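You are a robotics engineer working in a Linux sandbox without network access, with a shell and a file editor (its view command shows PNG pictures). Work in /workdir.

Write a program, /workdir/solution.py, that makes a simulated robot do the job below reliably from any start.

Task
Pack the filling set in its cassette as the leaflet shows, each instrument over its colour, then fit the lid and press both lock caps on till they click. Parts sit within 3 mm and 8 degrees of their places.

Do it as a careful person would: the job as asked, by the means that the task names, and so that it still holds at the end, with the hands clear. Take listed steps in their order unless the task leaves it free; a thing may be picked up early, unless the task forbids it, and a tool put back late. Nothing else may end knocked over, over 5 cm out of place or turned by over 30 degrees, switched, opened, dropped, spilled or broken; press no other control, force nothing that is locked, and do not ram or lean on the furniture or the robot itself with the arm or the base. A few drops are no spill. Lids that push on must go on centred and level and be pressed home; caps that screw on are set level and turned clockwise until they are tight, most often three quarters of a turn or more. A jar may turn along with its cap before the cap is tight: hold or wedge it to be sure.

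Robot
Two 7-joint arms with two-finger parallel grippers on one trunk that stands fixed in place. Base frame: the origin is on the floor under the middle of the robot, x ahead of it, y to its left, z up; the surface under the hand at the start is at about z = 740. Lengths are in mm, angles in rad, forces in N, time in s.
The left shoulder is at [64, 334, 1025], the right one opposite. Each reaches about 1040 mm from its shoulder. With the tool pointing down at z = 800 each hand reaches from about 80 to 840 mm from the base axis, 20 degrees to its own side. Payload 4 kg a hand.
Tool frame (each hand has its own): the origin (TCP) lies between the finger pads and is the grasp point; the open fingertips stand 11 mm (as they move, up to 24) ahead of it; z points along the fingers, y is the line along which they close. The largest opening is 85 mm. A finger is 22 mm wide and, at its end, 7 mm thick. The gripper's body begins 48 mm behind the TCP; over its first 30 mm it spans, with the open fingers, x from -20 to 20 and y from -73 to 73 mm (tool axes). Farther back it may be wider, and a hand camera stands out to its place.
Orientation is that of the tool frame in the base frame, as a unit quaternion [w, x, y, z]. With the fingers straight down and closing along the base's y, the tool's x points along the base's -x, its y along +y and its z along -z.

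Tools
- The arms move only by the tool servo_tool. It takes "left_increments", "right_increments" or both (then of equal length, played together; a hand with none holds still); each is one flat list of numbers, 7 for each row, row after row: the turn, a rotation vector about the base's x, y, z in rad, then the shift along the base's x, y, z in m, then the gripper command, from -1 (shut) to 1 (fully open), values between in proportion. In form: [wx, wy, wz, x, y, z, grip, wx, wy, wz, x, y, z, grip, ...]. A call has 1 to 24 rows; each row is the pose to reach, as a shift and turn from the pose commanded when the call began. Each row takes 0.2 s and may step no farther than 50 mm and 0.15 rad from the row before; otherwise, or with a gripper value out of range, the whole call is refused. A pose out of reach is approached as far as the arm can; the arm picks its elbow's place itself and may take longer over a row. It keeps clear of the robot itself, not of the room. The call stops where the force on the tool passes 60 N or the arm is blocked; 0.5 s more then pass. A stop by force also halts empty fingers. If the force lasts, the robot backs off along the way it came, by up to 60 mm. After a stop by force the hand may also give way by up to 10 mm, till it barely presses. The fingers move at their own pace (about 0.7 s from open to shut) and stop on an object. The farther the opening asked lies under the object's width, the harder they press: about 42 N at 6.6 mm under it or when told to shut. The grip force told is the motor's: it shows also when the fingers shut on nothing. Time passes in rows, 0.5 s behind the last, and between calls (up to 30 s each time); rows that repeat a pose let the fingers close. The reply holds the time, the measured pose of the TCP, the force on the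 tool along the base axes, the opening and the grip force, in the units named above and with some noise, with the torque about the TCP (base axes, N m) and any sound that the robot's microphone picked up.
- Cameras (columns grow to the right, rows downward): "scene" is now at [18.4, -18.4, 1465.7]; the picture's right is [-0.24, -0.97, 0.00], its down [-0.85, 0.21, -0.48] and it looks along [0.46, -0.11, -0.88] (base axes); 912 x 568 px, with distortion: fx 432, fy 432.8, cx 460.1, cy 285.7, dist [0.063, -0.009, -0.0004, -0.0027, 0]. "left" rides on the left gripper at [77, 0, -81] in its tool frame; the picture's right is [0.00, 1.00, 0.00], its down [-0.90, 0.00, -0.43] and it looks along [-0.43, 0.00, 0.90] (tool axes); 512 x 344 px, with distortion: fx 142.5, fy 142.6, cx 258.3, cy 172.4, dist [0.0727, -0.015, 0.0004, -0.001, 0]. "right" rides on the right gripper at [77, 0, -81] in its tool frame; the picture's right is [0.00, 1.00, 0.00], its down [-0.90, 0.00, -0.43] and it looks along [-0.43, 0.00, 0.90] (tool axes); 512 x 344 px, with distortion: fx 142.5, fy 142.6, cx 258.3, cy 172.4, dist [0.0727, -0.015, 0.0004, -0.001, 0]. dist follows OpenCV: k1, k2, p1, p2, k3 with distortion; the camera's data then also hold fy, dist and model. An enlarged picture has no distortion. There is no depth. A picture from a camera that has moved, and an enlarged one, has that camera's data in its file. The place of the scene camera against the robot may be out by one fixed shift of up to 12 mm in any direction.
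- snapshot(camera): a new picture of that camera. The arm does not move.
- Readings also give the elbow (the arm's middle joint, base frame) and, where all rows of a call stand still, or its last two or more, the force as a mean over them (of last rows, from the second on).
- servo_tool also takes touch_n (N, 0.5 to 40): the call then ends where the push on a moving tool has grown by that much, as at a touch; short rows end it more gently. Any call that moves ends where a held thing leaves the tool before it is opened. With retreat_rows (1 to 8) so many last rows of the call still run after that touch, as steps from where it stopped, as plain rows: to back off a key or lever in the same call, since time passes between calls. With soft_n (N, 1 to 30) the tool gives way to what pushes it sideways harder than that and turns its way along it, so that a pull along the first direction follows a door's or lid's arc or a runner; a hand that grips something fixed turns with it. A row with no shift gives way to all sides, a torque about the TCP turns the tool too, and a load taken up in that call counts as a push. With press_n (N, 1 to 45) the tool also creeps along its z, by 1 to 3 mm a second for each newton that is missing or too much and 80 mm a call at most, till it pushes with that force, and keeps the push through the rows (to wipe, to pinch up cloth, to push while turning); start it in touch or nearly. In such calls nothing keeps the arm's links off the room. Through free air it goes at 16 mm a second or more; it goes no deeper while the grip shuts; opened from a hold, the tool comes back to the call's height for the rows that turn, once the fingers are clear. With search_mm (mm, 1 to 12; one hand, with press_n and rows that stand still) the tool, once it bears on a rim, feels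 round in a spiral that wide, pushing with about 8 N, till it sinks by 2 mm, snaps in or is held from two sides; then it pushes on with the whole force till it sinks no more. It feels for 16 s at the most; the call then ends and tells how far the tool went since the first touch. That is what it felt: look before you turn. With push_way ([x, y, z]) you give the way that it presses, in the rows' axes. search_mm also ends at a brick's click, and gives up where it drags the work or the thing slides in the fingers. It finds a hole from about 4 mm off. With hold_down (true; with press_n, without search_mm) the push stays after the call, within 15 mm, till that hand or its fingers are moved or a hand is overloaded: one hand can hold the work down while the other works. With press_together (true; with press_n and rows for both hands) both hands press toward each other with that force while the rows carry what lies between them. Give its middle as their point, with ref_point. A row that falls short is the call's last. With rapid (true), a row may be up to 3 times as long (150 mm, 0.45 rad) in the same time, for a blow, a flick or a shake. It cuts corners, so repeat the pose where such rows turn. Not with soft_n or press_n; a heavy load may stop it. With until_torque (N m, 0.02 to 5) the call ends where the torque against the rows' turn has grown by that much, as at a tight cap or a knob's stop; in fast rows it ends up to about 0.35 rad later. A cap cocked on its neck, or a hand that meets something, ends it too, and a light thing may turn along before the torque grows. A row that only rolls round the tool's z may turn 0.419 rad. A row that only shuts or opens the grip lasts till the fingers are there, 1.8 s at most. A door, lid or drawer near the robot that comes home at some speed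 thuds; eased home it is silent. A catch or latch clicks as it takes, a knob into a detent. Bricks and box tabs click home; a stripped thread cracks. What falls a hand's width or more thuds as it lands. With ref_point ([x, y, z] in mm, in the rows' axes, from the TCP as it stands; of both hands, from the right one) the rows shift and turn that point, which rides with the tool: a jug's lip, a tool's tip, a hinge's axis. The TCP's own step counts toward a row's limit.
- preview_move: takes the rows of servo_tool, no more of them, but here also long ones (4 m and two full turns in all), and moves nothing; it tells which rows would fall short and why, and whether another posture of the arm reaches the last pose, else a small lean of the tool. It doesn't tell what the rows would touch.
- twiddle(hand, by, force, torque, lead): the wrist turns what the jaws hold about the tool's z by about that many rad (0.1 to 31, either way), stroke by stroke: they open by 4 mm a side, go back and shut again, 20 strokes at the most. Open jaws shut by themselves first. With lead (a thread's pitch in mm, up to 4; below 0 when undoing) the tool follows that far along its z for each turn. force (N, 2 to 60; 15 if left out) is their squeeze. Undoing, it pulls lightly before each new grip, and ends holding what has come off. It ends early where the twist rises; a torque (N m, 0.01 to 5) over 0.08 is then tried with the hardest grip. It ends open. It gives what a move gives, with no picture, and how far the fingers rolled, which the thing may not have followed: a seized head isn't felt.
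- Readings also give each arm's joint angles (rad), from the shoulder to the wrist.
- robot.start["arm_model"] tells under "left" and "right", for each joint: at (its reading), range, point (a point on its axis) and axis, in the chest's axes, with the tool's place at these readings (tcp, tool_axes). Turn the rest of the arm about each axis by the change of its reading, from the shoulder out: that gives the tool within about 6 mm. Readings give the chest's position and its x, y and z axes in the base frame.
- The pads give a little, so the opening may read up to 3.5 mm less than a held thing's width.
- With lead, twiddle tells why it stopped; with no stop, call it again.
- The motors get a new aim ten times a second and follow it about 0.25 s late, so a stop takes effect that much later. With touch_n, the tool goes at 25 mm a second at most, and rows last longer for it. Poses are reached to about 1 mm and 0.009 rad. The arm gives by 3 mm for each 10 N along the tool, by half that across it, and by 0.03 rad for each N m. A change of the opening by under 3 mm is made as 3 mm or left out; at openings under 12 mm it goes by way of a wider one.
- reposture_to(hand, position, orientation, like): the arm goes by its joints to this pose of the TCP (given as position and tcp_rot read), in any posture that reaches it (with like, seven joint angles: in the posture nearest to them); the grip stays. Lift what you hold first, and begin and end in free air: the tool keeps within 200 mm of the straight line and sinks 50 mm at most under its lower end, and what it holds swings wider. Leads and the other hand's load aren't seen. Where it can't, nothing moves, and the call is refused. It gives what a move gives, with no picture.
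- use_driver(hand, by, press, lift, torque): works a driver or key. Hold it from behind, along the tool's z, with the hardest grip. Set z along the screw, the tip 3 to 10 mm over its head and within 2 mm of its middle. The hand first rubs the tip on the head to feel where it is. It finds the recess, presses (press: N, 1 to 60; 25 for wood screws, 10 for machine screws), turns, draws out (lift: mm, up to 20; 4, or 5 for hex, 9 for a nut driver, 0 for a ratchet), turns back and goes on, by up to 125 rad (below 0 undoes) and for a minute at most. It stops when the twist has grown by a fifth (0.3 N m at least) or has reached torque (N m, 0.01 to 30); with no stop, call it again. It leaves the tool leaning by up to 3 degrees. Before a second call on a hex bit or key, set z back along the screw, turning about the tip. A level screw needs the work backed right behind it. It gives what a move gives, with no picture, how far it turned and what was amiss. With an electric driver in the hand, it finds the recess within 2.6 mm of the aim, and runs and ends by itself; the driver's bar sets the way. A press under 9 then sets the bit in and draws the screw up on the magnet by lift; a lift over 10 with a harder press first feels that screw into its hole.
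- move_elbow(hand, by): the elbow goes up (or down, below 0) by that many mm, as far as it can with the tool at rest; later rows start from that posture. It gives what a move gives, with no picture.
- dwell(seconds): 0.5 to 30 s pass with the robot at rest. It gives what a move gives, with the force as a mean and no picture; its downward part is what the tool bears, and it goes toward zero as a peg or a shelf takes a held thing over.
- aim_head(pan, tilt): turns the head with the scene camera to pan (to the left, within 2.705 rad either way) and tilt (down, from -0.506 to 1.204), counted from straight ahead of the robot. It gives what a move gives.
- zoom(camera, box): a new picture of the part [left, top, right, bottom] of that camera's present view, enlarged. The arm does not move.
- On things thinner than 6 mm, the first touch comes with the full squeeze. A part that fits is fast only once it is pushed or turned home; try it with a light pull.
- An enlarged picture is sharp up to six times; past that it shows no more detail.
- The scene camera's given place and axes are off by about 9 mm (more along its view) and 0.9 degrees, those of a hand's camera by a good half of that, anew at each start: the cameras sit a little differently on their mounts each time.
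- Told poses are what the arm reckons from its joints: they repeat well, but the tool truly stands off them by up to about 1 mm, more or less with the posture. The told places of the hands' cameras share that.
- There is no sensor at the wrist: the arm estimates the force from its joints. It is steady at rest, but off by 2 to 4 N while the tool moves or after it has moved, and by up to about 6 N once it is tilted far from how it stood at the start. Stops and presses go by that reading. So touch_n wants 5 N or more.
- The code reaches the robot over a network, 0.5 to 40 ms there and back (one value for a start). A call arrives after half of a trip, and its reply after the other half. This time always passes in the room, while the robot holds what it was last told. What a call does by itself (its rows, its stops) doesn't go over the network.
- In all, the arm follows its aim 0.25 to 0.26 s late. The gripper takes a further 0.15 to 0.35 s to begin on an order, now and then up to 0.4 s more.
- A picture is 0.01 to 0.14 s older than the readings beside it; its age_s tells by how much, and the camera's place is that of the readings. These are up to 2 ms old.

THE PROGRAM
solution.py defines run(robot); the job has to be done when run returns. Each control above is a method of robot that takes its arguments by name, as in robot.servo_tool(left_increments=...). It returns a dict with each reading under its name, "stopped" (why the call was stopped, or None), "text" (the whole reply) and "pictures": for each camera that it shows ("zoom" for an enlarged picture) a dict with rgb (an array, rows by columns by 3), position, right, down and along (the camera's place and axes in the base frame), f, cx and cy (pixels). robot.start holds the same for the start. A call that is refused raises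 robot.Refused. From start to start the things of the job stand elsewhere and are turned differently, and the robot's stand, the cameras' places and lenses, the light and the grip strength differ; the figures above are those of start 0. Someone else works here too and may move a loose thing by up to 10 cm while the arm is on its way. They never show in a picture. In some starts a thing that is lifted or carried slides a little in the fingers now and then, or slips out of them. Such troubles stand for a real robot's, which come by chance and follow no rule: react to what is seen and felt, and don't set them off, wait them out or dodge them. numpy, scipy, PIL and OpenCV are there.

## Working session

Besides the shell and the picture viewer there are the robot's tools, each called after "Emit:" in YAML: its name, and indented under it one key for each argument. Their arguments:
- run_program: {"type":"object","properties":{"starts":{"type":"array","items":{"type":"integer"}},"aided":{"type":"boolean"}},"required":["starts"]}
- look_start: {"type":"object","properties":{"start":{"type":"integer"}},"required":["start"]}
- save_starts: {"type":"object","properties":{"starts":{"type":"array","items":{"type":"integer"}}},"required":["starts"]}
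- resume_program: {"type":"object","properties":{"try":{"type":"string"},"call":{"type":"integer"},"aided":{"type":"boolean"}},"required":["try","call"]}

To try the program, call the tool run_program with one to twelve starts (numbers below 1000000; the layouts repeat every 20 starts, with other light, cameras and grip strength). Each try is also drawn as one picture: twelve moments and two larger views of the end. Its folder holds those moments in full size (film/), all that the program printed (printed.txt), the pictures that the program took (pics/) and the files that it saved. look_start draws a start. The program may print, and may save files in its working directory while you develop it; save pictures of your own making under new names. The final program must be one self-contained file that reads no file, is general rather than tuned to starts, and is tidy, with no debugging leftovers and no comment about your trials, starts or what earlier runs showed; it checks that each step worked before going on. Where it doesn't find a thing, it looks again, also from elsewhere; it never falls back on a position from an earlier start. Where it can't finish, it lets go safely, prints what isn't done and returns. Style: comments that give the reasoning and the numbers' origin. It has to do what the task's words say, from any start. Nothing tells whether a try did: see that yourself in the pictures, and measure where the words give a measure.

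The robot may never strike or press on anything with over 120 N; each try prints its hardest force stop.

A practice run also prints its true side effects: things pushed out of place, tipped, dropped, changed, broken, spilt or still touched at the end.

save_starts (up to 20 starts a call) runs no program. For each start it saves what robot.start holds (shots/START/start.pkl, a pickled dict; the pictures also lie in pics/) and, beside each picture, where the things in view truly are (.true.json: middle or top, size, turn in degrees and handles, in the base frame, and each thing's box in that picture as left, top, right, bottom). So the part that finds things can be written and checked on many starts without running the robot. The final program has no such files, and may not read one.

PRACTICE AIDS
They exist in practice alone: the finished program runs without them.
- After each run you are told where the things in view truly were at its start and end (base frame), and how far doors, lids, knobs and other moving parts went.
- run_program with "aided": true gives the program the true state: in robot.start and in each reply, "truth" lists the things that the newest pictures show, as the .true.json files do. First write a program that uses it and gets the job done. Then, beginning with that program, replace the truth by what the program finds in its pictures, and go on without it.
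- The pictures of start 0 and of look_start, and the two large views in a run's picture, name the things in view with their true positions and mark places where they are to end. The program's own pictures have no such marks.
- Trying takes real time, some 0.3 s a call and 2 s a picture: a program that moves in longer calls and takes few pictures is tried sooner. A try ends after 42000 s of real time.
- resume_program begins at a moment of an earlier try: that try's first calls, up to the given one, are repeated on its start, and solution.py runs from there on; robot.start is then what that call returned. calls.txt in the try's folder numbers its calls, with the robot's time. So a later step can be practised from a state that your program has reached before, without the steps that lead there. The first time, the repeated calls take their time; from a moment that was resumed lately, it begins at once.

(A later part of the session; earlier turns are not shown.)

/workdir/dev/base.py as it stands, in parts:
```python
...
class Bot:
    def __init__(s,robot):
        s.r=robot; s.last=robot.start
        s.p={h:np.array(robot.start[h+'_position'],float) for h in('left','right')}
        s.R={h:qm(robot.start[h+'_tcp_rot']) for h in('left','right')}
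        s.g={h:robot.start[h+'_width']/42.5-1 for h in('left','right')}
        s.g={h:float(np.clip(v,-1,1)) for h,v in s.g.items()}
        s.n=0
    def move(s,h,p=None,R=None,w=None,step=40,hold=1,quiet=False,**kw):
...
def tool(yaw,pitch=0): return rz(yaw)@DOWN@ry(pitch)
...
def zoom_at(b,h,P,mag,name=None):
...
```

View /workdir/pics/m1.png

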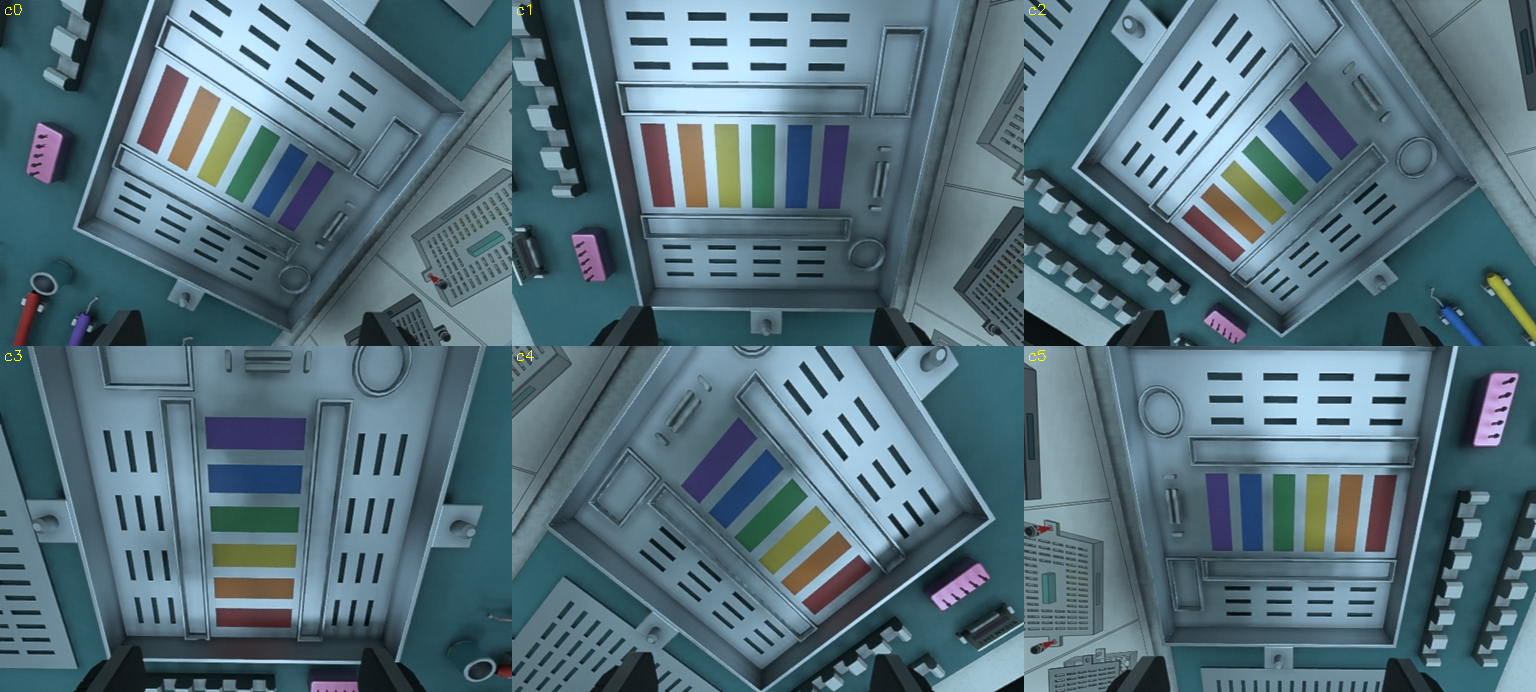

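View /workdir/pics/m2.png

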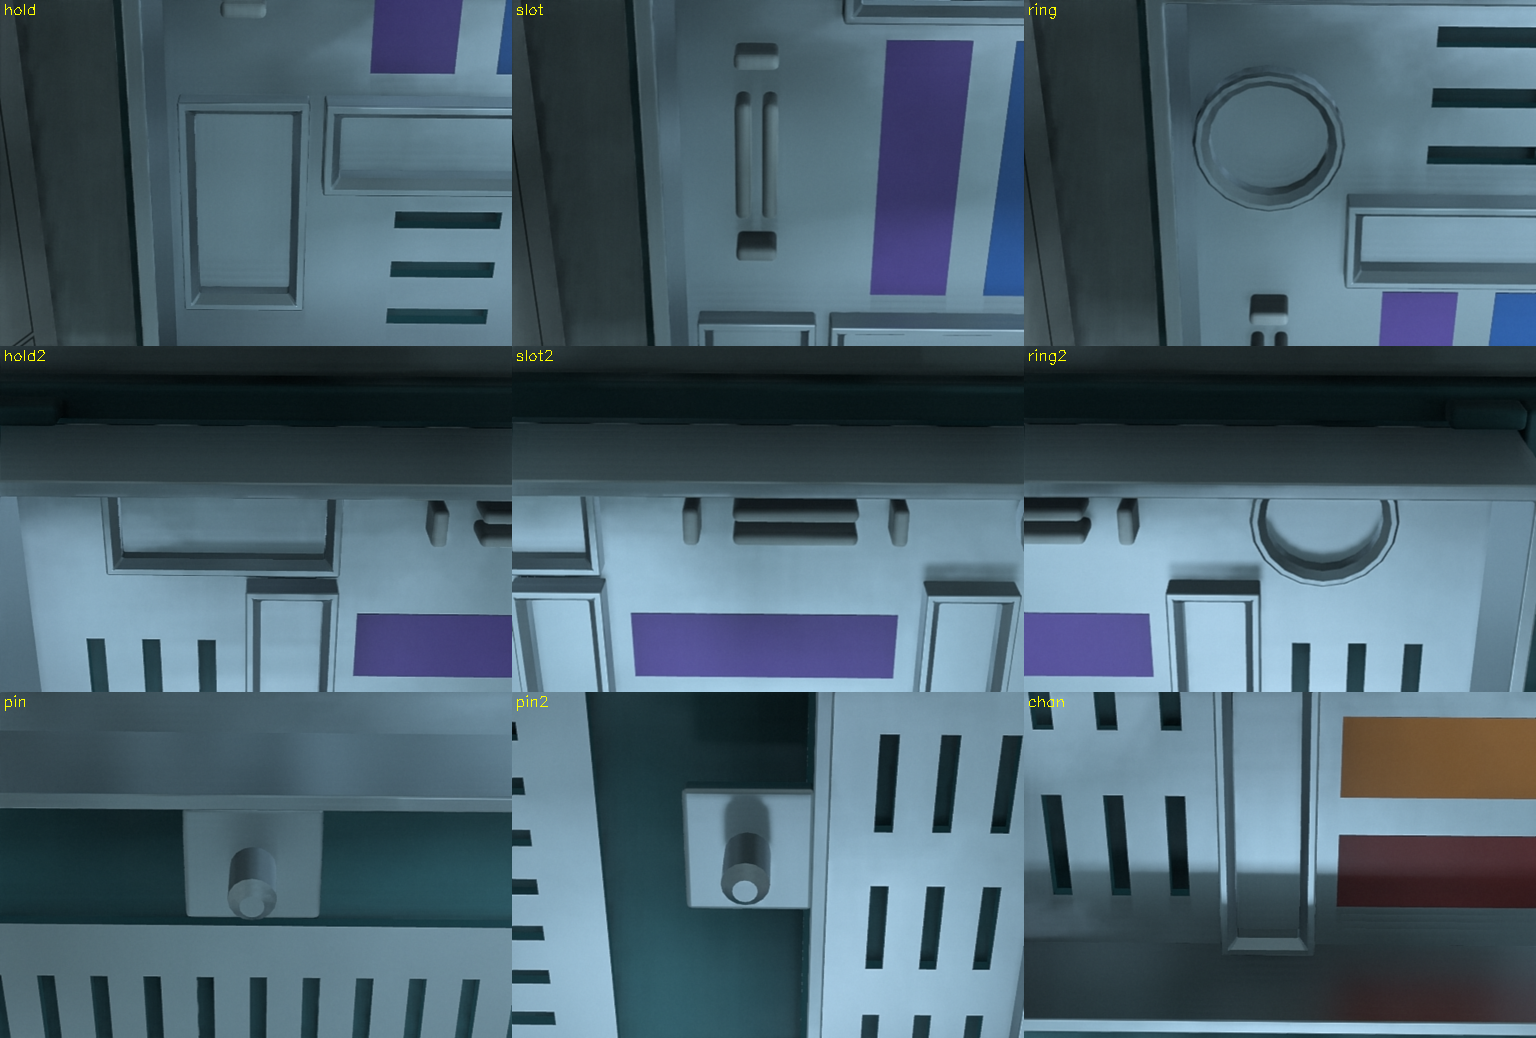

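View /workdir/pics/m3.png

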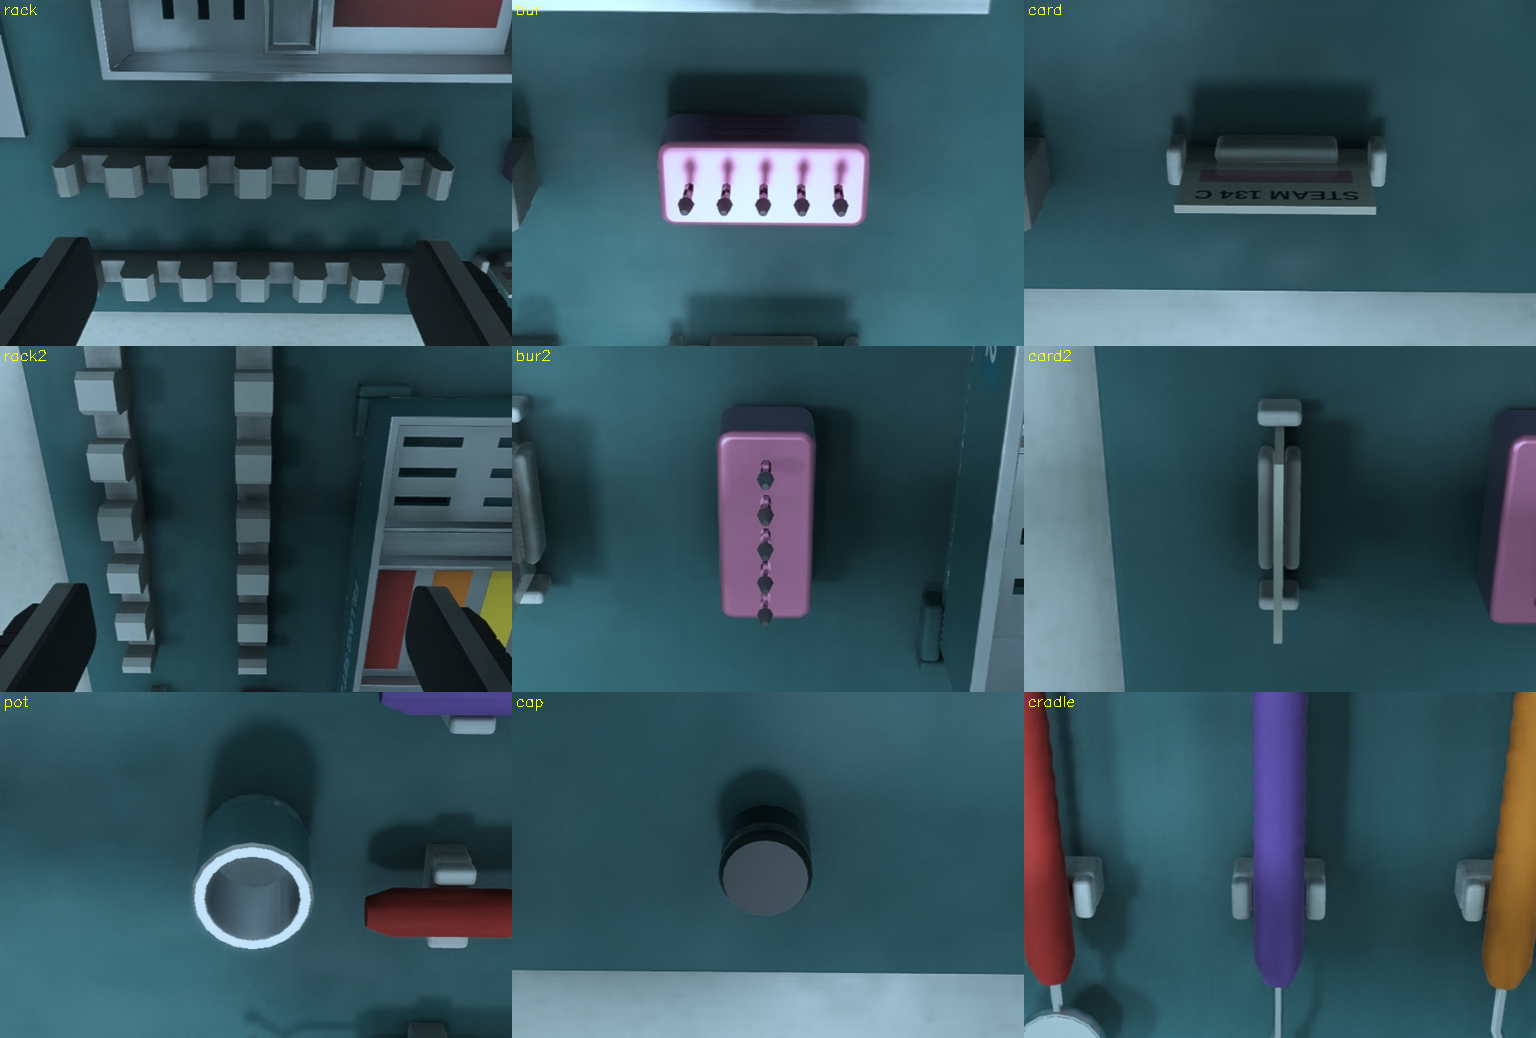

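View /workdir/pics/m4.png

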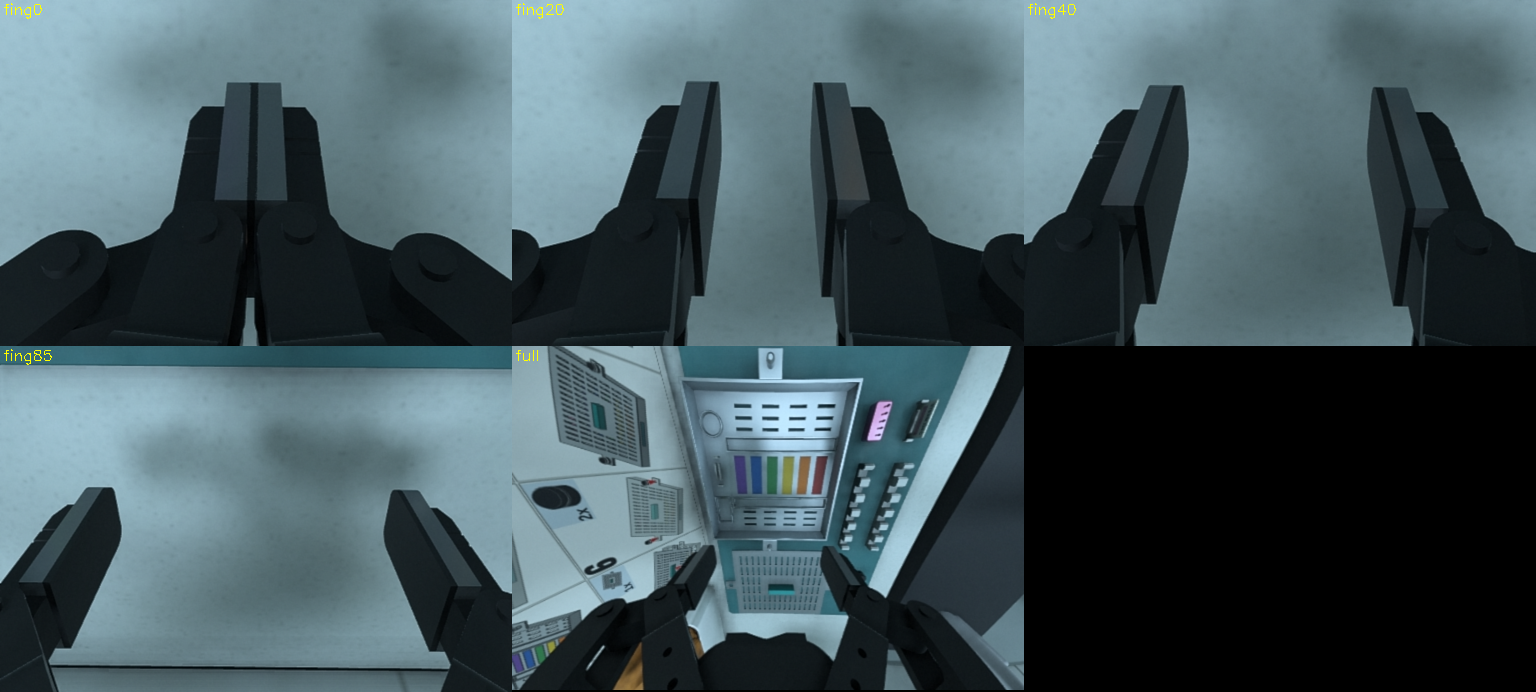

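```bash
cd /workdir; cat > dev/meas.py <<'E'
import numpy as np, cv2, pickle
from scipy.spatial.transform import Rotation as Rot
from scipy.optimize import least_squares
from scipy.ndimage import map_coordinates, gaussian_filter
def qm(q): return Rot.from_quat([q[1],q[2],q[3],q[0]]).as_matrix()
def load(p): return pickle.load(open(p+'.pkl','rb'))
class V:
    def __init__(s,pic,mount=np.zeros(6)):
        s.pic=pic; s.rgb=pic['rgb']; s.f=pic['f']; s.c=np.array([pic['cx'],pic['cy']])
        M=np.array([pic['right'],pic['down'],pic['along']]).T
        u,_,vt=np.linalg.svd(M); s.M0=u@vt; s.C0=np.array(pic['position'])
        s.set(mount)
    def set(s,m):
        s.M=s.M0@Rot.from_rotvec(m[3:6]).as_matrix(); s.C=s.C0+s.M0@m[:3]; return s
    def proj(s,P):
        q=(np.asarray(P,float)-s.C)@s.M
        return s.f*q[...,:2]/q[...,2:]+s.c
    def ray(s,u):
        u=np.asarray(u,float); d=np.concatenate([(u-s.c)/s.f,np.ones(u.shape[:-1]+(1,))],-1)@s.M.T
        return d
    def plane(s,u,val,ax=2):
        d=s.ray(u); return s.C+d*((val-s.C[ax])/d[...,ax])[...,None]
    def ortho(s,x0,x1,y0,y1,z,res=10):
        # picture up=+x, left=+y
        X,Y=np.meshgrid(np.arange(x1,x0,-1/res),np.arange(y1,y0,-1/res),indexing='ij')
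        u=s.proj(np.stack([X,Y,np.full_like(X,z)],-1)).astype(np.float32)
        return cv2.remap(s.rgb,u[...,0],u[...,1],cv2.INTER_CUBIC)
def edges(v,P,T,r):
    u=v.proj(P); t=v.proj(P+0.1*T)-u; t/=np.linalg.norm(t,axis=1,keepdims=True); n=np.stack([-t[:,1],t[:,0]],1)
    k=np.arange(-r-1,r+1.01,0.25); g=u[:,None]+k[None,:,None]*n[:,None]
    im=gaussian_filter(v.rgb.astype(float),(0.8,0.8,0))
    pr=np.stack([map_coordinates(im[...,c],[g[...,1],g[...,0]],order=3,mode='nearest') for c in range(3)],-1)
    d=np.linalg.norm(pr[:,4:]-pr[:,:-4],axis=2); kk=k[2:-2]
    i=np.clip(d.argmax(1),1,len(kk)-2); a,b,c=[d[np.arange(len(i)),i+j] for j in(-1,0,1)]
    o=kk[i]+0.25*np.clip(0.5*(a-c)/(a-2*b+c-1e-9),-1,1)
    H,W=im.shape[:2]; ok=(u[:,0]>r+2)&(u[:,0]<W-r-3)&(u[:,1]>r+2)&(u[:,1]<H-r-3)&(b>6)
    return u+o[:,None]*n,n,ok
def rect(cx,cy,sx,sy,z,n=5):
    P=[];T=[]
    for f in np.linspace(-.38,.38,n):
        for s in(-.5,.5):
            P+=[[cx+f*sx,cy+s*sy,z],[cx+s*sx,cy+f*sy,z]];T+=[[1,0,0],[0,1,0]]
    return np.array(P,float),np.array(T,float)
E
cat > t1.py <<'E'
import sys; sys.path.insert(0,'dev')
from meas import *
vs=[V(load(f'runs/004_start11/c{i}')) for i in range(6)]
im=np.hstack([v.ortho(474-110,474+110,-35-125,-35+125,752,2.4) for v in vs[:3]]);im2=np.hstack([v.ortho(474-110,474+110,-35-125,-35+125,752,2.4) for v in vs[3:]])
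cv2.imwrite('pics/m1.png',np.vstack([im,im2])[...,::-1])
for v in vs:
    hsv=cv2.cvtColor(v.rgb,cv2.COLOR_RGB2HSV)
    o=v.ortho(474-95,474+60,-35-35,-35+35,752,5).astype(float)
    m=(np.ptp(o/np.median(o.reshape(-1,3)[:500],0),axis=2)/ (o.mean(2)/o[:2].mean())>0.3).astype(np.uint8)
    n,l,st,ce=cv2.connectedComponentsWithStats(m)
    print([ (round(60-c[1]/5,1),round(35-c[0]/5,1),s[2]/5,s[3]/5) for s,c in zip(st[1:],ce[1:]) if s[4]>5000])
    p=v.pic; R=qm(p['q']); print(R.T@(v.C0-p['tcp']), np.round(R.T@v.M0,4).T)
E
python3 t1.py
```

```text
[(np.float64(45.1), np.float64(0.1), np.float64(56.0), np.float64(16.0)), (np.float64(21.0), np.float64(0.3), np.float64(56.2), np.float64(16.2)), (np.float64(-3.1), np.float64(0.5), np.float64(55.4), np.float64(15.2)), (np.float64(-27.3), np.float64(0.5), np.float64(56.2), np.float64(16.2)), (np.float64(-51.4), np.float64(0.7), np.float64(56.2), np.float64(16.6)), (np.float64(-75.3), np.float64(1.0), np.float64(55.4), np.float64(15.8))]
[ 77.1447633    0.52294872 -81.62182318] [[ 0.0023  1.     -0.0016]
 [-0.9016  0.0014 -0.4326]
 [-0.4326  0.0024  0.9016]]
[(np.float64(45.2), np.float64(1.1), np.float64(56.0), np.float64(16.2)), (np.float64(21.1), np.float64(1.3), np.float64(56.4), np.float64(16.4)), (np.float64(-3.0), np.float64(1.3), np.float64(55.6), np.float64(15.6)), (np.float64(-27.2), np.float64(1.6), np.float64(56.2), np.float64(16.2)), (np.float64(-51.2), np.float64(1.7), np.float64(56.2), np.float64(16.6)), (np.float64(-75.3), np.float64(1.9), np.float64(55.8), np.float64(16.0))]
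[ 77.58464588   0.58464588 -81.61072793] [[ 1.200e-03  1.000e+00 -2.300e-03]
 [-9.028e-01  1.000e-04 -4.300e-01]
 [-4.300e-01  2.600e-03  9.028e-01]]
[(np.float64(45.9), np.float64(1.4), np.float64(55.8), np.float64(16.0)), (np.float64(21.8), np.float64(1.4), np.float64(56.0), np.float64(16.2)), (np.float64(-2.3), np.float64(0.5), np.float64(55.2), np.float64(15.4)), (np.float64(-26.5), np.float64(1.7), np.float64(56.2), np.float64(16.4)), (np.float64(-50.6), np.float64(1.9), np.float64(56.2), np.float64(16.6)), (np.float64(-74.8), np.float64(2.3), np.float64(55.8), np.float64(16.2))]
[ 7.79175088e+01 -6.06806801e-02 -8.19374038e+01] [[ 9.000e-04  1.000e+00 -2.800e-03]
 [-9.031e-01 -3.000e-04 -4.294e-01]
 [-4.294e-01  2.900e-03  9.031e-01]]
[(np.float64(46.4), np.float64(1.6), np.float64(56.0), np.float64(16.0)), (np.float64(22.2), np.float64(1.6), np.float64(56.2), np.float64(16.4)), (np.float64(-1.9), np.float64(1.9), np.float64(55.8), np.float64(15.8)), (np.float64(-26.1), np.float64(2.1), np.float64(56.2), np.float64(16.4)), (np.float64(-50.2), np.float64(2.6), np.float64(56.4), np.float64(16.6)), (np.float64(-74.7), np.float64(2.5), np.float64(56.0), np.float64(16.4))]
[ 77.07509412  -0.55475751 -82.00769543] [[ 1.000e-04  1.000e+00  5.000e-04]
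 [-9.038e-01  3.000e-04 -4.279e-01]
 [-4.279e-01 -4.000e-04  9.038e-01]]
[(np.float64(47.1), np.float64(0.7), np.float64(55.8), np.float64(16.0)), (np.float64(23.0), np.float64(1.0), np.float64(56.2), np.float64(16.4)), (np.float64(-1.1), np.float64(1.4), np.float64(55.6), np.float64(15.8)), (np.float64(-25.3), np.float64(1.5), np.float64(56.2), np.float64(16.6)), (np.float64(-49.4), np.float64(1.8), np.float64(56.4), np.float64(16.6)), (np.float64(-73.8), np.float64(1.7), np.float64(56.2), np.float64(16.6))]
[ 76.79373614  -0.70260914 -81.79999041] [[-0.      1.      0.003 ]
 [-0.903   0.0013 -0.4296]
 [-0.4296 -0.0028  0.903 ]]
[(np.float64(46.9), np.float64(0.0), np.float64(56.0), np.float64(16.0)), (np.float64(22.8), np.float64(0.2), np.float64(56.6), np.float64(16.6)), (np.float64(-1.2), np.float64(0.5), np.float64(55.8), np.float64(15.8)), (np.float64(-25.4), np.float64(0.7), np.float64(56.4), np.float64(16.6)), (np.float64(-49.6), np.float64(0.8), np.float64(56.6), np.float64(16.8)), (np.float64(-73.7), np.float64(0.9), np.float64(55.6), np.float64(16.0))]
[ 76.2147308   -0.53120313 -81.79176384] [[ 0.002   1.      0.0025]
 [-0.9022  0.0029 -0.4313]
 [-0.4313 -0.0014  0.9022]]
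```

View /workdir/pics/m1.png

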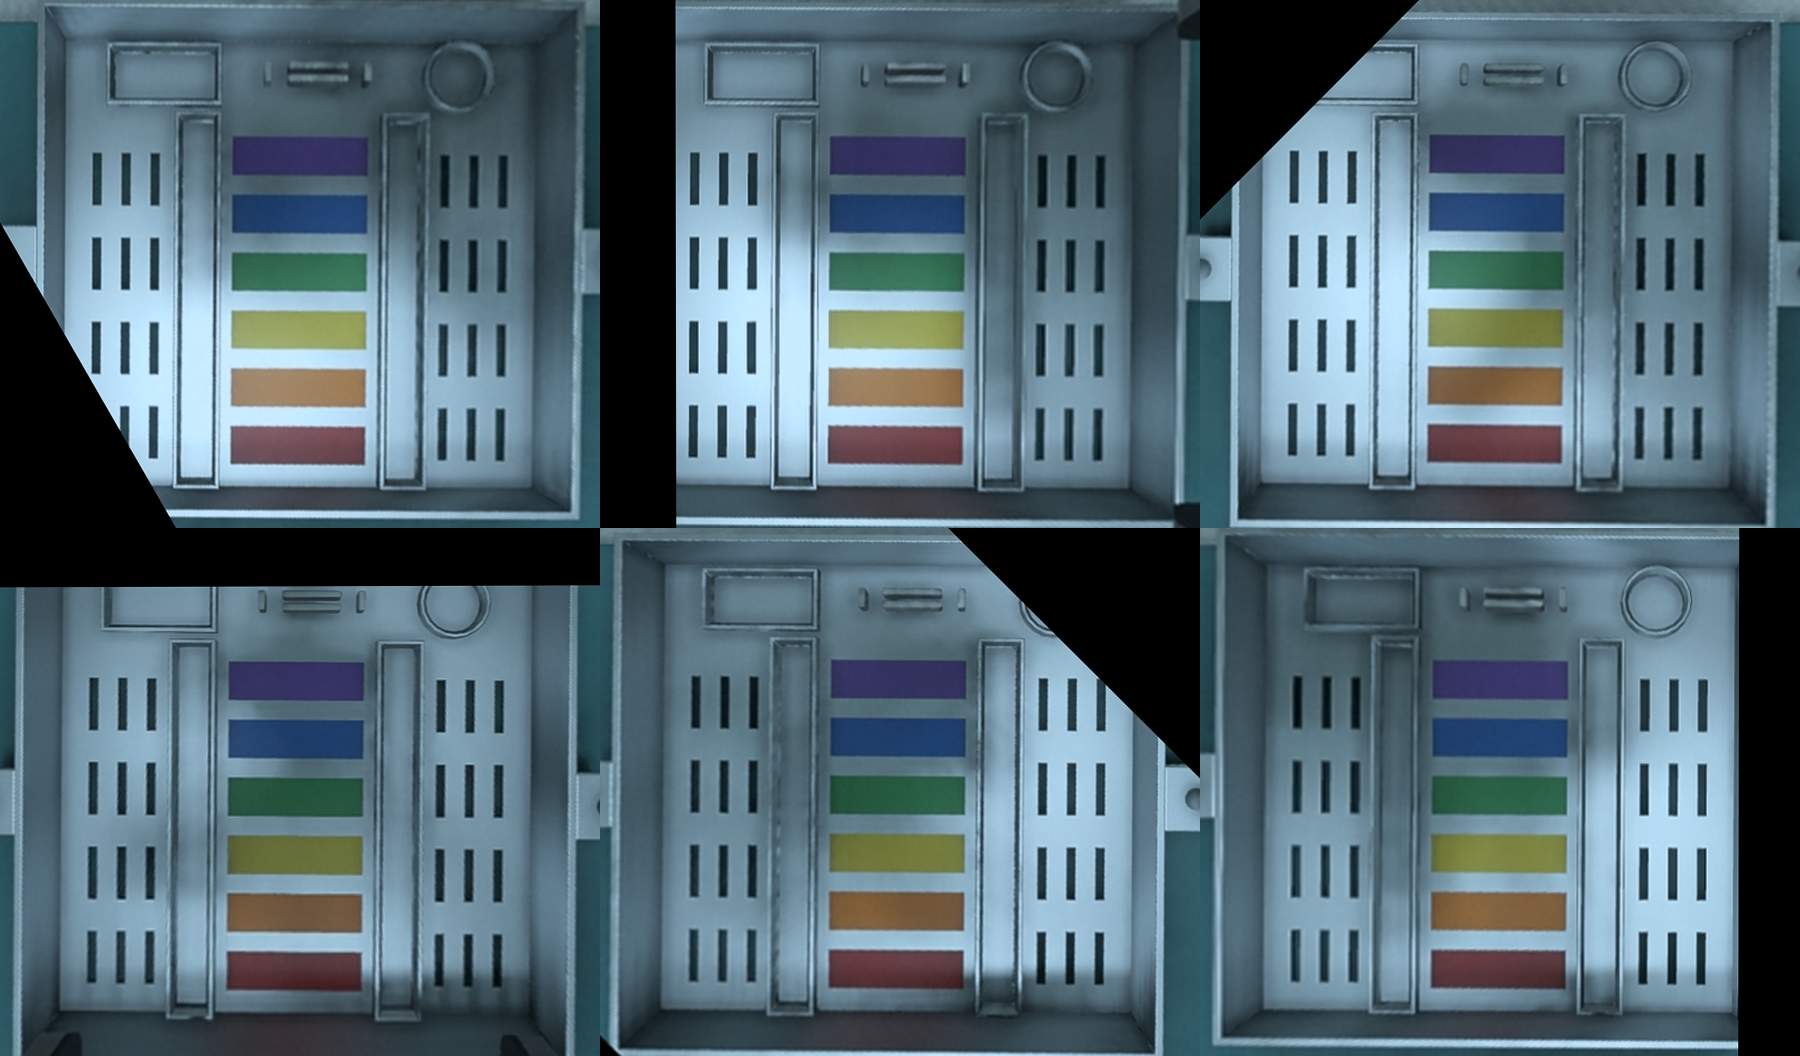

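```bash
cd /workdir; cat > t2.py <<'E'
import sys; sys.path.insert(0,'dev')
from meas import *
names=[f'c{i}' for i in range(6)]+['slot','slot2','hold2','chan','ring']
def model(g):
    P=[];T=[]
    for i in range(6):
        p,t=rect(-74+g[0]*i,0,g[1],g[2],0); P.append(p);T.append(t)
    for s in(-1,1):
        for j in range(3):
            for i in range(4):
                p,t=rect(g[3]+g[4]*i,s*(g[5]+g[6]*j),g[7],g[8],g[9],3); P.append(p);T.append(t)
    return np.vstack(P),np.vstack(T)
g0=np.array([24,16,56,-69,35.2,60,12,22,4,0.])
def world(P,c): 
    R=Rot.from_euler('z',c[3]).as_matrix(); return P@R.T+c[:3],R
vs=[V(load('runs/004_start11/'+n)) for n in names]
# per-view free fit
c0=np.array([474,-33.7,752,-0.012])
res=[]
g=g0
for v,n in zip(vs,names):
    m=np.zeros(6)
    for r,npt in ((10 if v.f>500 else 5,120),(4,120),(3,None),(2,None)):
        P,T=model(g); P,T=P[:npt],T[:npt]; Pw,R=world(P,c0); v.set(m)
        q,nn,ok=edges(v,Pw,T@R.T,r)
        f=lambda m: np.r_[((v.set(m).proj(Pw)-q)*nn).sum(1)[ok], m[:3]*.05,m[3:]*10]
        o=least_squares(f,m,loss='soft_l1',f_scale=0.3); m=o.x
    print(n,ok.sum(),np.round(m,4),np.median(abs(o.fun)))
    res.append((q,nn,ok))
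for mode in('cam','tcp'):
    if mode=='tcp':
        for v in vs:
            R=qm(v.pic['q']); v.C0=v.pic['tcp']+R@[77,0,-81]
            a=np.radians(25.5); v.M0=R@np.array([[0,1,0],[-np.cos(a),0,-np.sin(a)],[-np.sin(a),0,np.cos(a)]]).T
    def f(x):
        P,T=model(x[10:20]); Pw,R=world(P,x[6:10]); out=[]
        for k,(v,(q,nn,ok)) in enumerate(zip(vs,res)):
            e=x[20+6*k:26+6*k]
            out+=[((v.set(x[:6]+e).proj(Pw)-q)*nn).sum(1)[ok], e[:3]/0.4,e[3:]/0.002]
        return np.concatenate(out)
    o=least_squares(f,np.r_[np.zeros(6),c0,g0,np.zeros(6*len(vs))],loss='soft_l1',f_scale=0.3,x_scale='jac')
    np.set_printoptions(precision=4,suppress=True,linewidth=150)
    print(mode,o.cost,np.median(abs(o.fun)),'mount',o.x[:6],'cass',o.x[6:10],'geo',o.x[10:20]); print(o.x[20:].reshape(-1,6))
    if mode=='cam': pickle.dump((names,o.x),open('dev/ba.pkl','wb'))
E
time python3 t2.py
```

```text
c0 389 [ 3.3439e+00  1.5151e+00  1.3018e+00  7.5000e-03 -8.5000e-03  2.0000e-03] 0.21021748364184778
c1 408 [ 3.4746e+00  1.3488e+00  1.2602e+00  6.0000e-03 -1.0700e-02  4.0000e-04] 0.2123256294268021
c2 408 [ 3.3774e+00 -4.1020e-01  7.4970e-01 -6.0000e-04 -1.1100e-02 -0.0000e+00] 0.20974403723965593
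c3 408 [ 1.6244 -1.0987  0.5702 -0.0036 -0.0052  0.0028] 0.19747662191741575
c4 404 [-5.1300e-02 -2.0610e-01  1.0387e+00 -2.1000e-03  4.0000e-04  4.9000e-03] 0.22486697634007807
c5 408 [ 2.1570e-01  1.8661e+00  1.5702e+00  5.3000e-03 -2.0000e-04  4.3000e-03] 0.2153832506543349
slot 27 [6.0550e-01 1.3444e+00 1.5066e+00 1.0300e-02 1.4000e-03 4.5000e-03] 0.10339789158794577
slot2 20 [ 2.9906e+00  4.1006e+00  6.8340e-01  2.2600e-02 -5.2000e-03  2.2000e-03] 0.07352024979290821
hold2 32 [ 2.6703  2.7688  0.0117  0.0213 -0.0035  0.0093] 0.24227881523590086
chan 74 [ 1.7665 -1.4245  0.792  -0.0051 -0.0105  0.0018] 0.16598089099616498
ring 33 [-1.9561e+00  1.0860e-01  2.0828e+00  2.1000e-03  1.6900e-02  1.9000e-03] 0.13918335941432103
cam 24.764643380435974 0.08702103436975621 mount [  1.5022   7.5919 -12.9313   0.0025  -0.0007  -0.0088] cass [473.6008 -34.1136 768.0327   0.0006] geo [ 23.9827  15.9873  55.9214 -68.9994  34.9751  59.9772  12.0001  21.6747   3.714   -0.0815]
[[ 0.0997 -0.1185 -0.0507  0.0014  0.      0.0001]
 [-0.0445  0.0951 -0.0148 -0.0001 -0.0006 -0.0007]
 [-0.0492  0.0268  0.0496 -0.0004 -0.0002 -0.0007]
 [ 0.103  -0.0621 -0.0578 -0.0003  0.0005  0.0002]
 [ 0.0148  0.0107  0.0874 -0.0008  0.0009  0.0002]
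 [ 0.0392  0.0016 -0.0044 -0.0001  0.0012  0.0001]
 [-0.0281 -0.0165  0.4688  0.0009 -0.0001  0.0001]
 [ 0.0793  0.0959  0.0882 -0.0001  0.0004 -0.0001]
 [-0.022   0.0167 -0.0562 -0.     -0.0003 -0.0004]
 [-0.0508 -0.0205 -0.21    0.0004 -0.0005  0.0004]
 [-0.1359 -0.0293 -0.032   0.     -0.0007  0.0003]]
tcp 24.633306284959055 0.08833392427808962 mount [ 1.5117 -1.1352  5.9606  0.0032 -0.     -0.0101] cass [472.8064 -34.7761 746.5372   0.0007] geo [ 23.9812  15.9872  55.8987 -68.9888  34.9682  59.9463  11.9954  21.6691   3.7115  -0.0467]
[[-0.0348 -0.0472  0.0773 -0.0001  0.     -0.0008]
 [-0.     -0.0342  0.0607  0.0002  0.0002 -0.0002]
 [ 0.0787  0.0016 -0.1152 -0.0001  0.001   0.0003]
 [ 0.1254  0.0701 -0.1674  0.0001  0.      0.0012]
 [-0.0132  0.0041  0.0592 -0.0007 -0.0007  0.0007]
 [ 0.015   0.0474 -0.0197 -0.0011  0.0005 -0.0009]
 [-0.0336  0.0008  0.2481  0.0004 -0.0001 -0.0002]
 [-0.0466 -0.045   0.2943  0.0008 -0.0002  0.    ]
 [ 0.0126  0.1028  0.0036 -0.0002 -0.     -0.0002]
 [-0.0747 -0.0186 -0.14    0.0005 -0.0006  0.0003]
 [ 0.006  -0.0576 -0.2072 -0.0001  0.0001 -0.0001]]
real	0m8.767s
user	0m15.078s
sys	0m0.186s
```

```bash
cd /workdir; cat >> dev/meas.py <<'E'
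def grid(v,x0,x1,y0,y1,z,o=(0,0),res=12,gain=1.0,step=5):
    im=v.ortho(o[0]+x0,o[0]+x1,o[1]+y0,o[1]+y1,z,res).astype(float)
    im=np.clip(255*(im/np.percentile(im,99.5))**0.7*gain,0,255).astype(np.uint8).copy()
    H,W=im.shape[:2]
    for x in range(int(np.ceil(x0)),int(x1)+1):
        r=int(round((x1-x)*res)); cv2.line(im,(0,r),(10 if x%step==0 else 4,r),(255,255,0),1)
        if x%step==0:
            cv2.putText(im,str(x),(12,r+4),0,0.35,(255,255,0),1)
            for y in range(int(np.ceil(y0)),int(y1)+1):
                if y%step==0: cv2.circle(im,(int(round((y1-y)*res)),r),1,(255,0,0),-1)
    for y in range(int(np.ceil(y0)),int(y1)+1):
        c=int(round((y1-y)*res)); cv2.line(im,(c,0),(c,10 if y%step==0 else 4),(255,255,0),1)
        if y%step==0: cv2.putText(im,str(y),(c-8,22),0,0.35,(255,255,0),1)
    return im
def sheet(ims,out,cols):
    H=max(i.shape[0] for i in ims);W=max(i.shape[1] for i in ims)
    rows=(len(ims)+cols-1)//cols; M=np.zeros((H*rows,W*cols,3),np.uint8)
    for k,i in enumerate(ims): M[k//cols*H:k//cols*H+i.shape[0],k%cols*W:k%cols*W+i.shape[1]]=i
    cv2.imwrite(out,M[...,::-1])
E
cat > dev/cal11.py <<'E'
from meas import *
names,x=pickle.load(open('dev/ba.pkl','rb'))
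dz=752-x[8]
mount=x[:6]+np.r_[np.array([0,np.sin(np.radians(25.5)),-np.cos(np.radians(25.5))])*dz,0,0,0]
O=x[6:8]
def G(n):
    v=V(load('runs/004_start11/'+n),mount+(x[20:].reshape(-1,6)[names.index(n)] if n in names else 0)); return v
E
cat > t3.py <<'E'
import sys; sys.path.insert(0,'dev')
from cal11 import *
print(mount)
ims=[grid(G('hold'),58,98,36,96,756,O),grid(G('slot'),58,98,-30,30,758,O),grid(G('ring'),58,98,-88,-28,756,O),grid(G('chan'),-100,-60,10,70,756,O)]
sheet(ims,'pics/m1.png',2)
# triangulate pin top, wall top
def tri(obs):
    A=np.zeros((3,3));b=np.zeros(3)
    for v,u in obs:
        d=v.ray(u);d/=np.linalg.norm(d);Q=np.eye(3)-np.outer(d,d);A+=Q;b+=Q@v.C
    return np.linalg.solve(A,b)-[*O,0]
print('pin top',tri([(G('pin'),(251.5,906.5-692)),(G('pin2'),(744.5-512,891.5-692))]))
print('tab corner',tri([(G('pin'),(186,917-692)),(G('pin2'),(683-512,792-692))]),tri([(G('pin'),(320,917-692)),(G('pin2'),(688-512,908-692))]))
print('bur top corner',tri([(G('bur'),(764-512,207)),(G('bur2'),(765-512,554-346))]))
for n,u in (('bur',[(658-512,142),(870-512,142),(662-512,226),(866-512,226)]),('bur2',[(718-512,431-346),(815-512,431-346),(722-512,618-346),(810-512,618-346)])):
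    for z in (764,765,766): print(n,z,np.round(G(n).plane(u,z)[:,:2],1).tolist())
E
python3 t3.py
```

```text
[ 1.50216617e+00  6.89669079e-01  1.53955687e+00  2.54353626e-03
 -7.19446601e-04 -8.82712455e-03]
pin top [  0.80871411 110.89288779 791.45589944]
tab corner [ 12.61426319 121.39145856 779.80928111] [-11.19039402 121.64669006 778.77471744]
bur top corner [-131.9481761   -65.33327714  772.09764471]
bur 764 [[350.5, -79.9], [350.9, -118.7], [332.7, -79.7], [333.1, -119.0]]
bur 765 [[351.0, -80.0], [351.4, -118.6], [333.3, -79.9], [333.7, -118.8]]
bur 766 [[351.4, -80.2], [351.8, -118.5], [333.9, -80.0], [334.3, -118.7]]
bur2 764 [[333.1, -79.0], [350.4, -78.8], [333.2, -118.6], [350.6, -118.5]]
bur2 765 [[333.2, -78.6], [350.3, -78.4], [333.2, -118.0], [350.5, -117.8]]
bur2 766 [[333.3, -78.2], [350.3, -78.0], [333.3, -117.3], [350.5, -117.1]]
```

View /workdir/pics/m1.png

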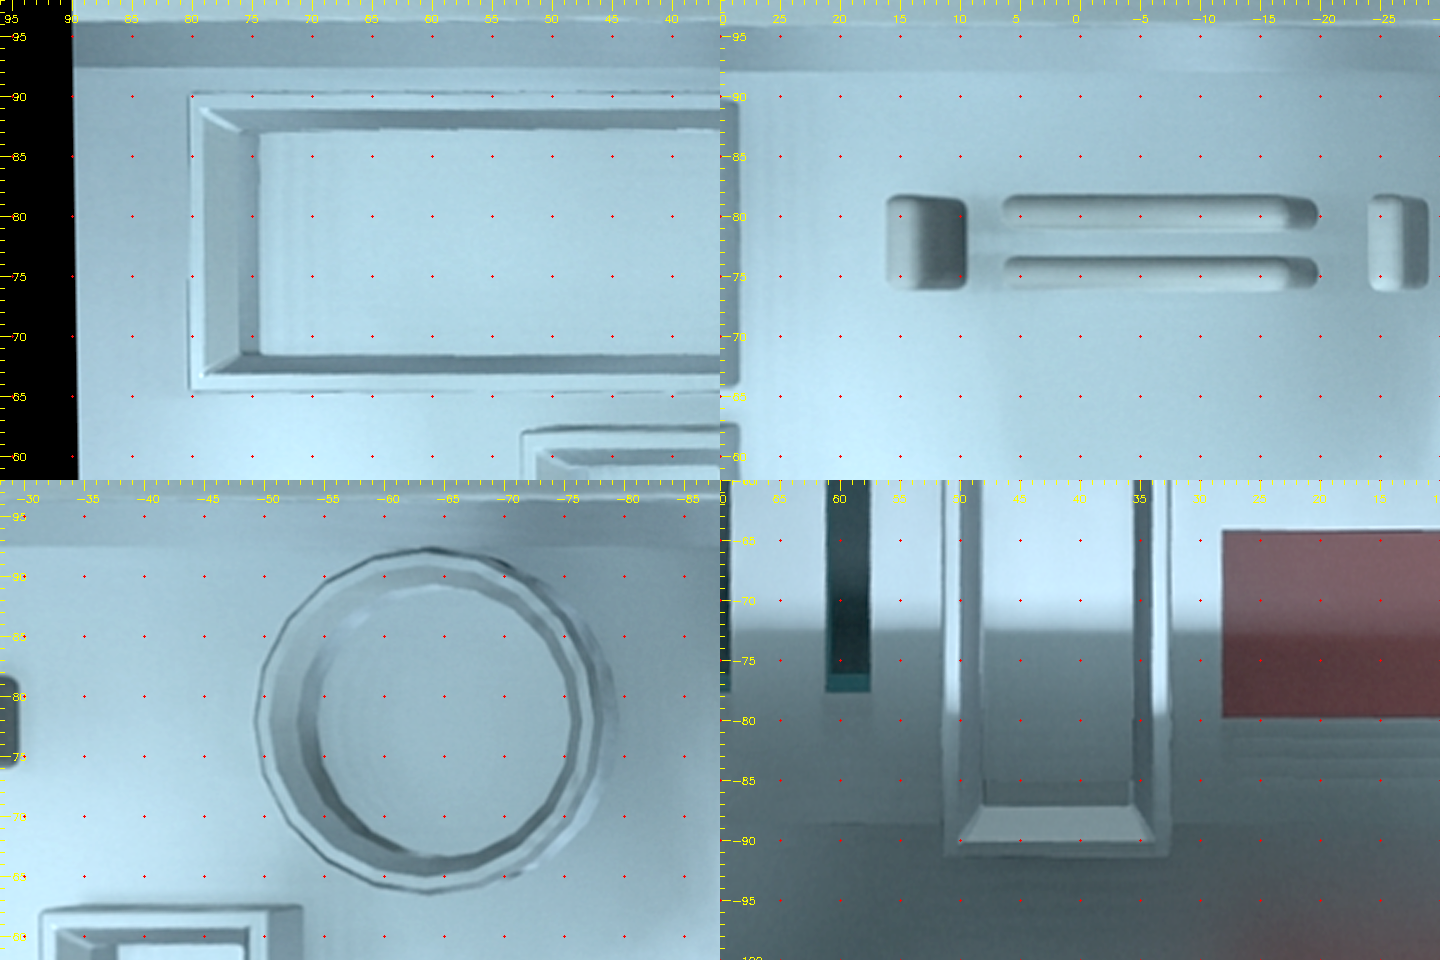

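```bash
cd /workdir; cat dev/base.py > solution.py; cat >> solution.py <<'E'
def run(robot):
    b=Bot(robot)
    b.move('left',[350,330,1050],tool(60))
    h='right'
    C=np.array([474,-35,752.])
    def look(name,P,yaw,pitch,dist,mag,w=85,zmin=815):
        # camera at 'dist' from P, P being 8 deg off the optical axis
        R=tool(yaw,pitch); P=np.array(P,float)
        a=np.radians(25.5); al=R@np.array([-np.sin(a),0,np.cos(a)])
        p=P-al*dist-R@[77,0,-81]
        if p[2]<zmin: print('raised',name,p); p[2]=zmin
        b.move(h,p,R,hold=3,w=w)
        zoom_at(b,h,P,mag,name)
    b.move(h,[470,-200,950],tool(-90))
    look('c0',C,-90,0,230,2)
    look('c1',C,-90,25,230,2)
    look('c2',C,-90,-25,230,2)
    for n,P in [('hold',[552,22,754]),('slot',[552,-40,754]),('ring',[552,-99,754]),('chanA',[400,7,754]),('chanB',[525,7,754]),('pinR',[474,-145,785]),('pinL',[474,75,785])]:
        look(n+'_a',P,-90,0,170,6)
        look(n+'_t',P,-90,25.5,170,6)
    b.move(h,[400,-100,900],tool(-135))
    for n,P in [('rack',[288,20,758]),('rackend',[288,-30,758]),('bur',[341,-100,760]),('card',[291,-100,760]),('cap',[288,165,758]),('pot',[370,-198,762]),('cradle',[316,-310,760])]:
        look(n+'_s',P,-180,-30,230,6)
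    for n,P in [('rack',[338,20,758]),('bur',[341,-100,760]),('card',[291,-100,760])]:
        look(n+'_t',P,-180,25.5,200,4.5 if n=='rack' else 6)
    for n,P in [('green',[316,-277,763]),('red',[361,-277,763]),('purple',[406,-277,763]),('orange',[451,-277,763]),('blue',[496,-277,763]),('yellow',[540,-277,763])]:
        look(n+'_t',P,-180,25.5,200,3.5)
    b.move(h,[400,-100,900],tool(-225))
    look('c3',C,-270,0,230,2)
    look('c4',C,-270,-25,230,2)
    for n,P in [('hold',[552,22,754]),('slot',[552,-40,754]),('ring',[552,-99,754]),('chanA',[400,7,754]),('chanB',[525,7,754]),('pinR',[474,-145,785]),('pinL',[474,75,785])]:
        look(n+'_b',P,-270,0,170,6)
    look('card_e',[291,-100,760],-270,-30,230,6)
    look('cradle_e',[406,-310,760],-270,-30,230,6)
    b.move(h,[400,-100,900],tool(-225))
    for w in (85,60,40,20,10):
        b.move(h,[330,-480,830],tool(-180),w=w,hold=5)
        zoom_at(b,h,b.p[h]+[0,0,-5],3 if w>50 else 4,f'fing{w}')
    b.move(h,[330,-420,950],tool(-180),w=85)
    h='left'
    b.move(h,[400,200,950],tool(90))
    look('Lc0',C,90,0,230,2)
    look('Lc1',C,90,-25,230,2)
    look('Lc2',C,180,0,230,2)
    look('Lc3',C,270,0,230,2)
    L=[449,203,752]
    look('lid0',L,270,0,230,1.8)
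    look('lid1',L,180,0,230,1.5)
    look('lid2',L,90,0,230,1.8)
    look('handle_s',[449,203,760],90,-30,230,6)
    look('handle_t',[449,203,760],90,25.5,190,6)
    look('tab_t',[339,203,752],90,25.5,190,6)
    look('tab_s',[339,203,752],90,-30,230,6)
E
```

```text
(no output)
```

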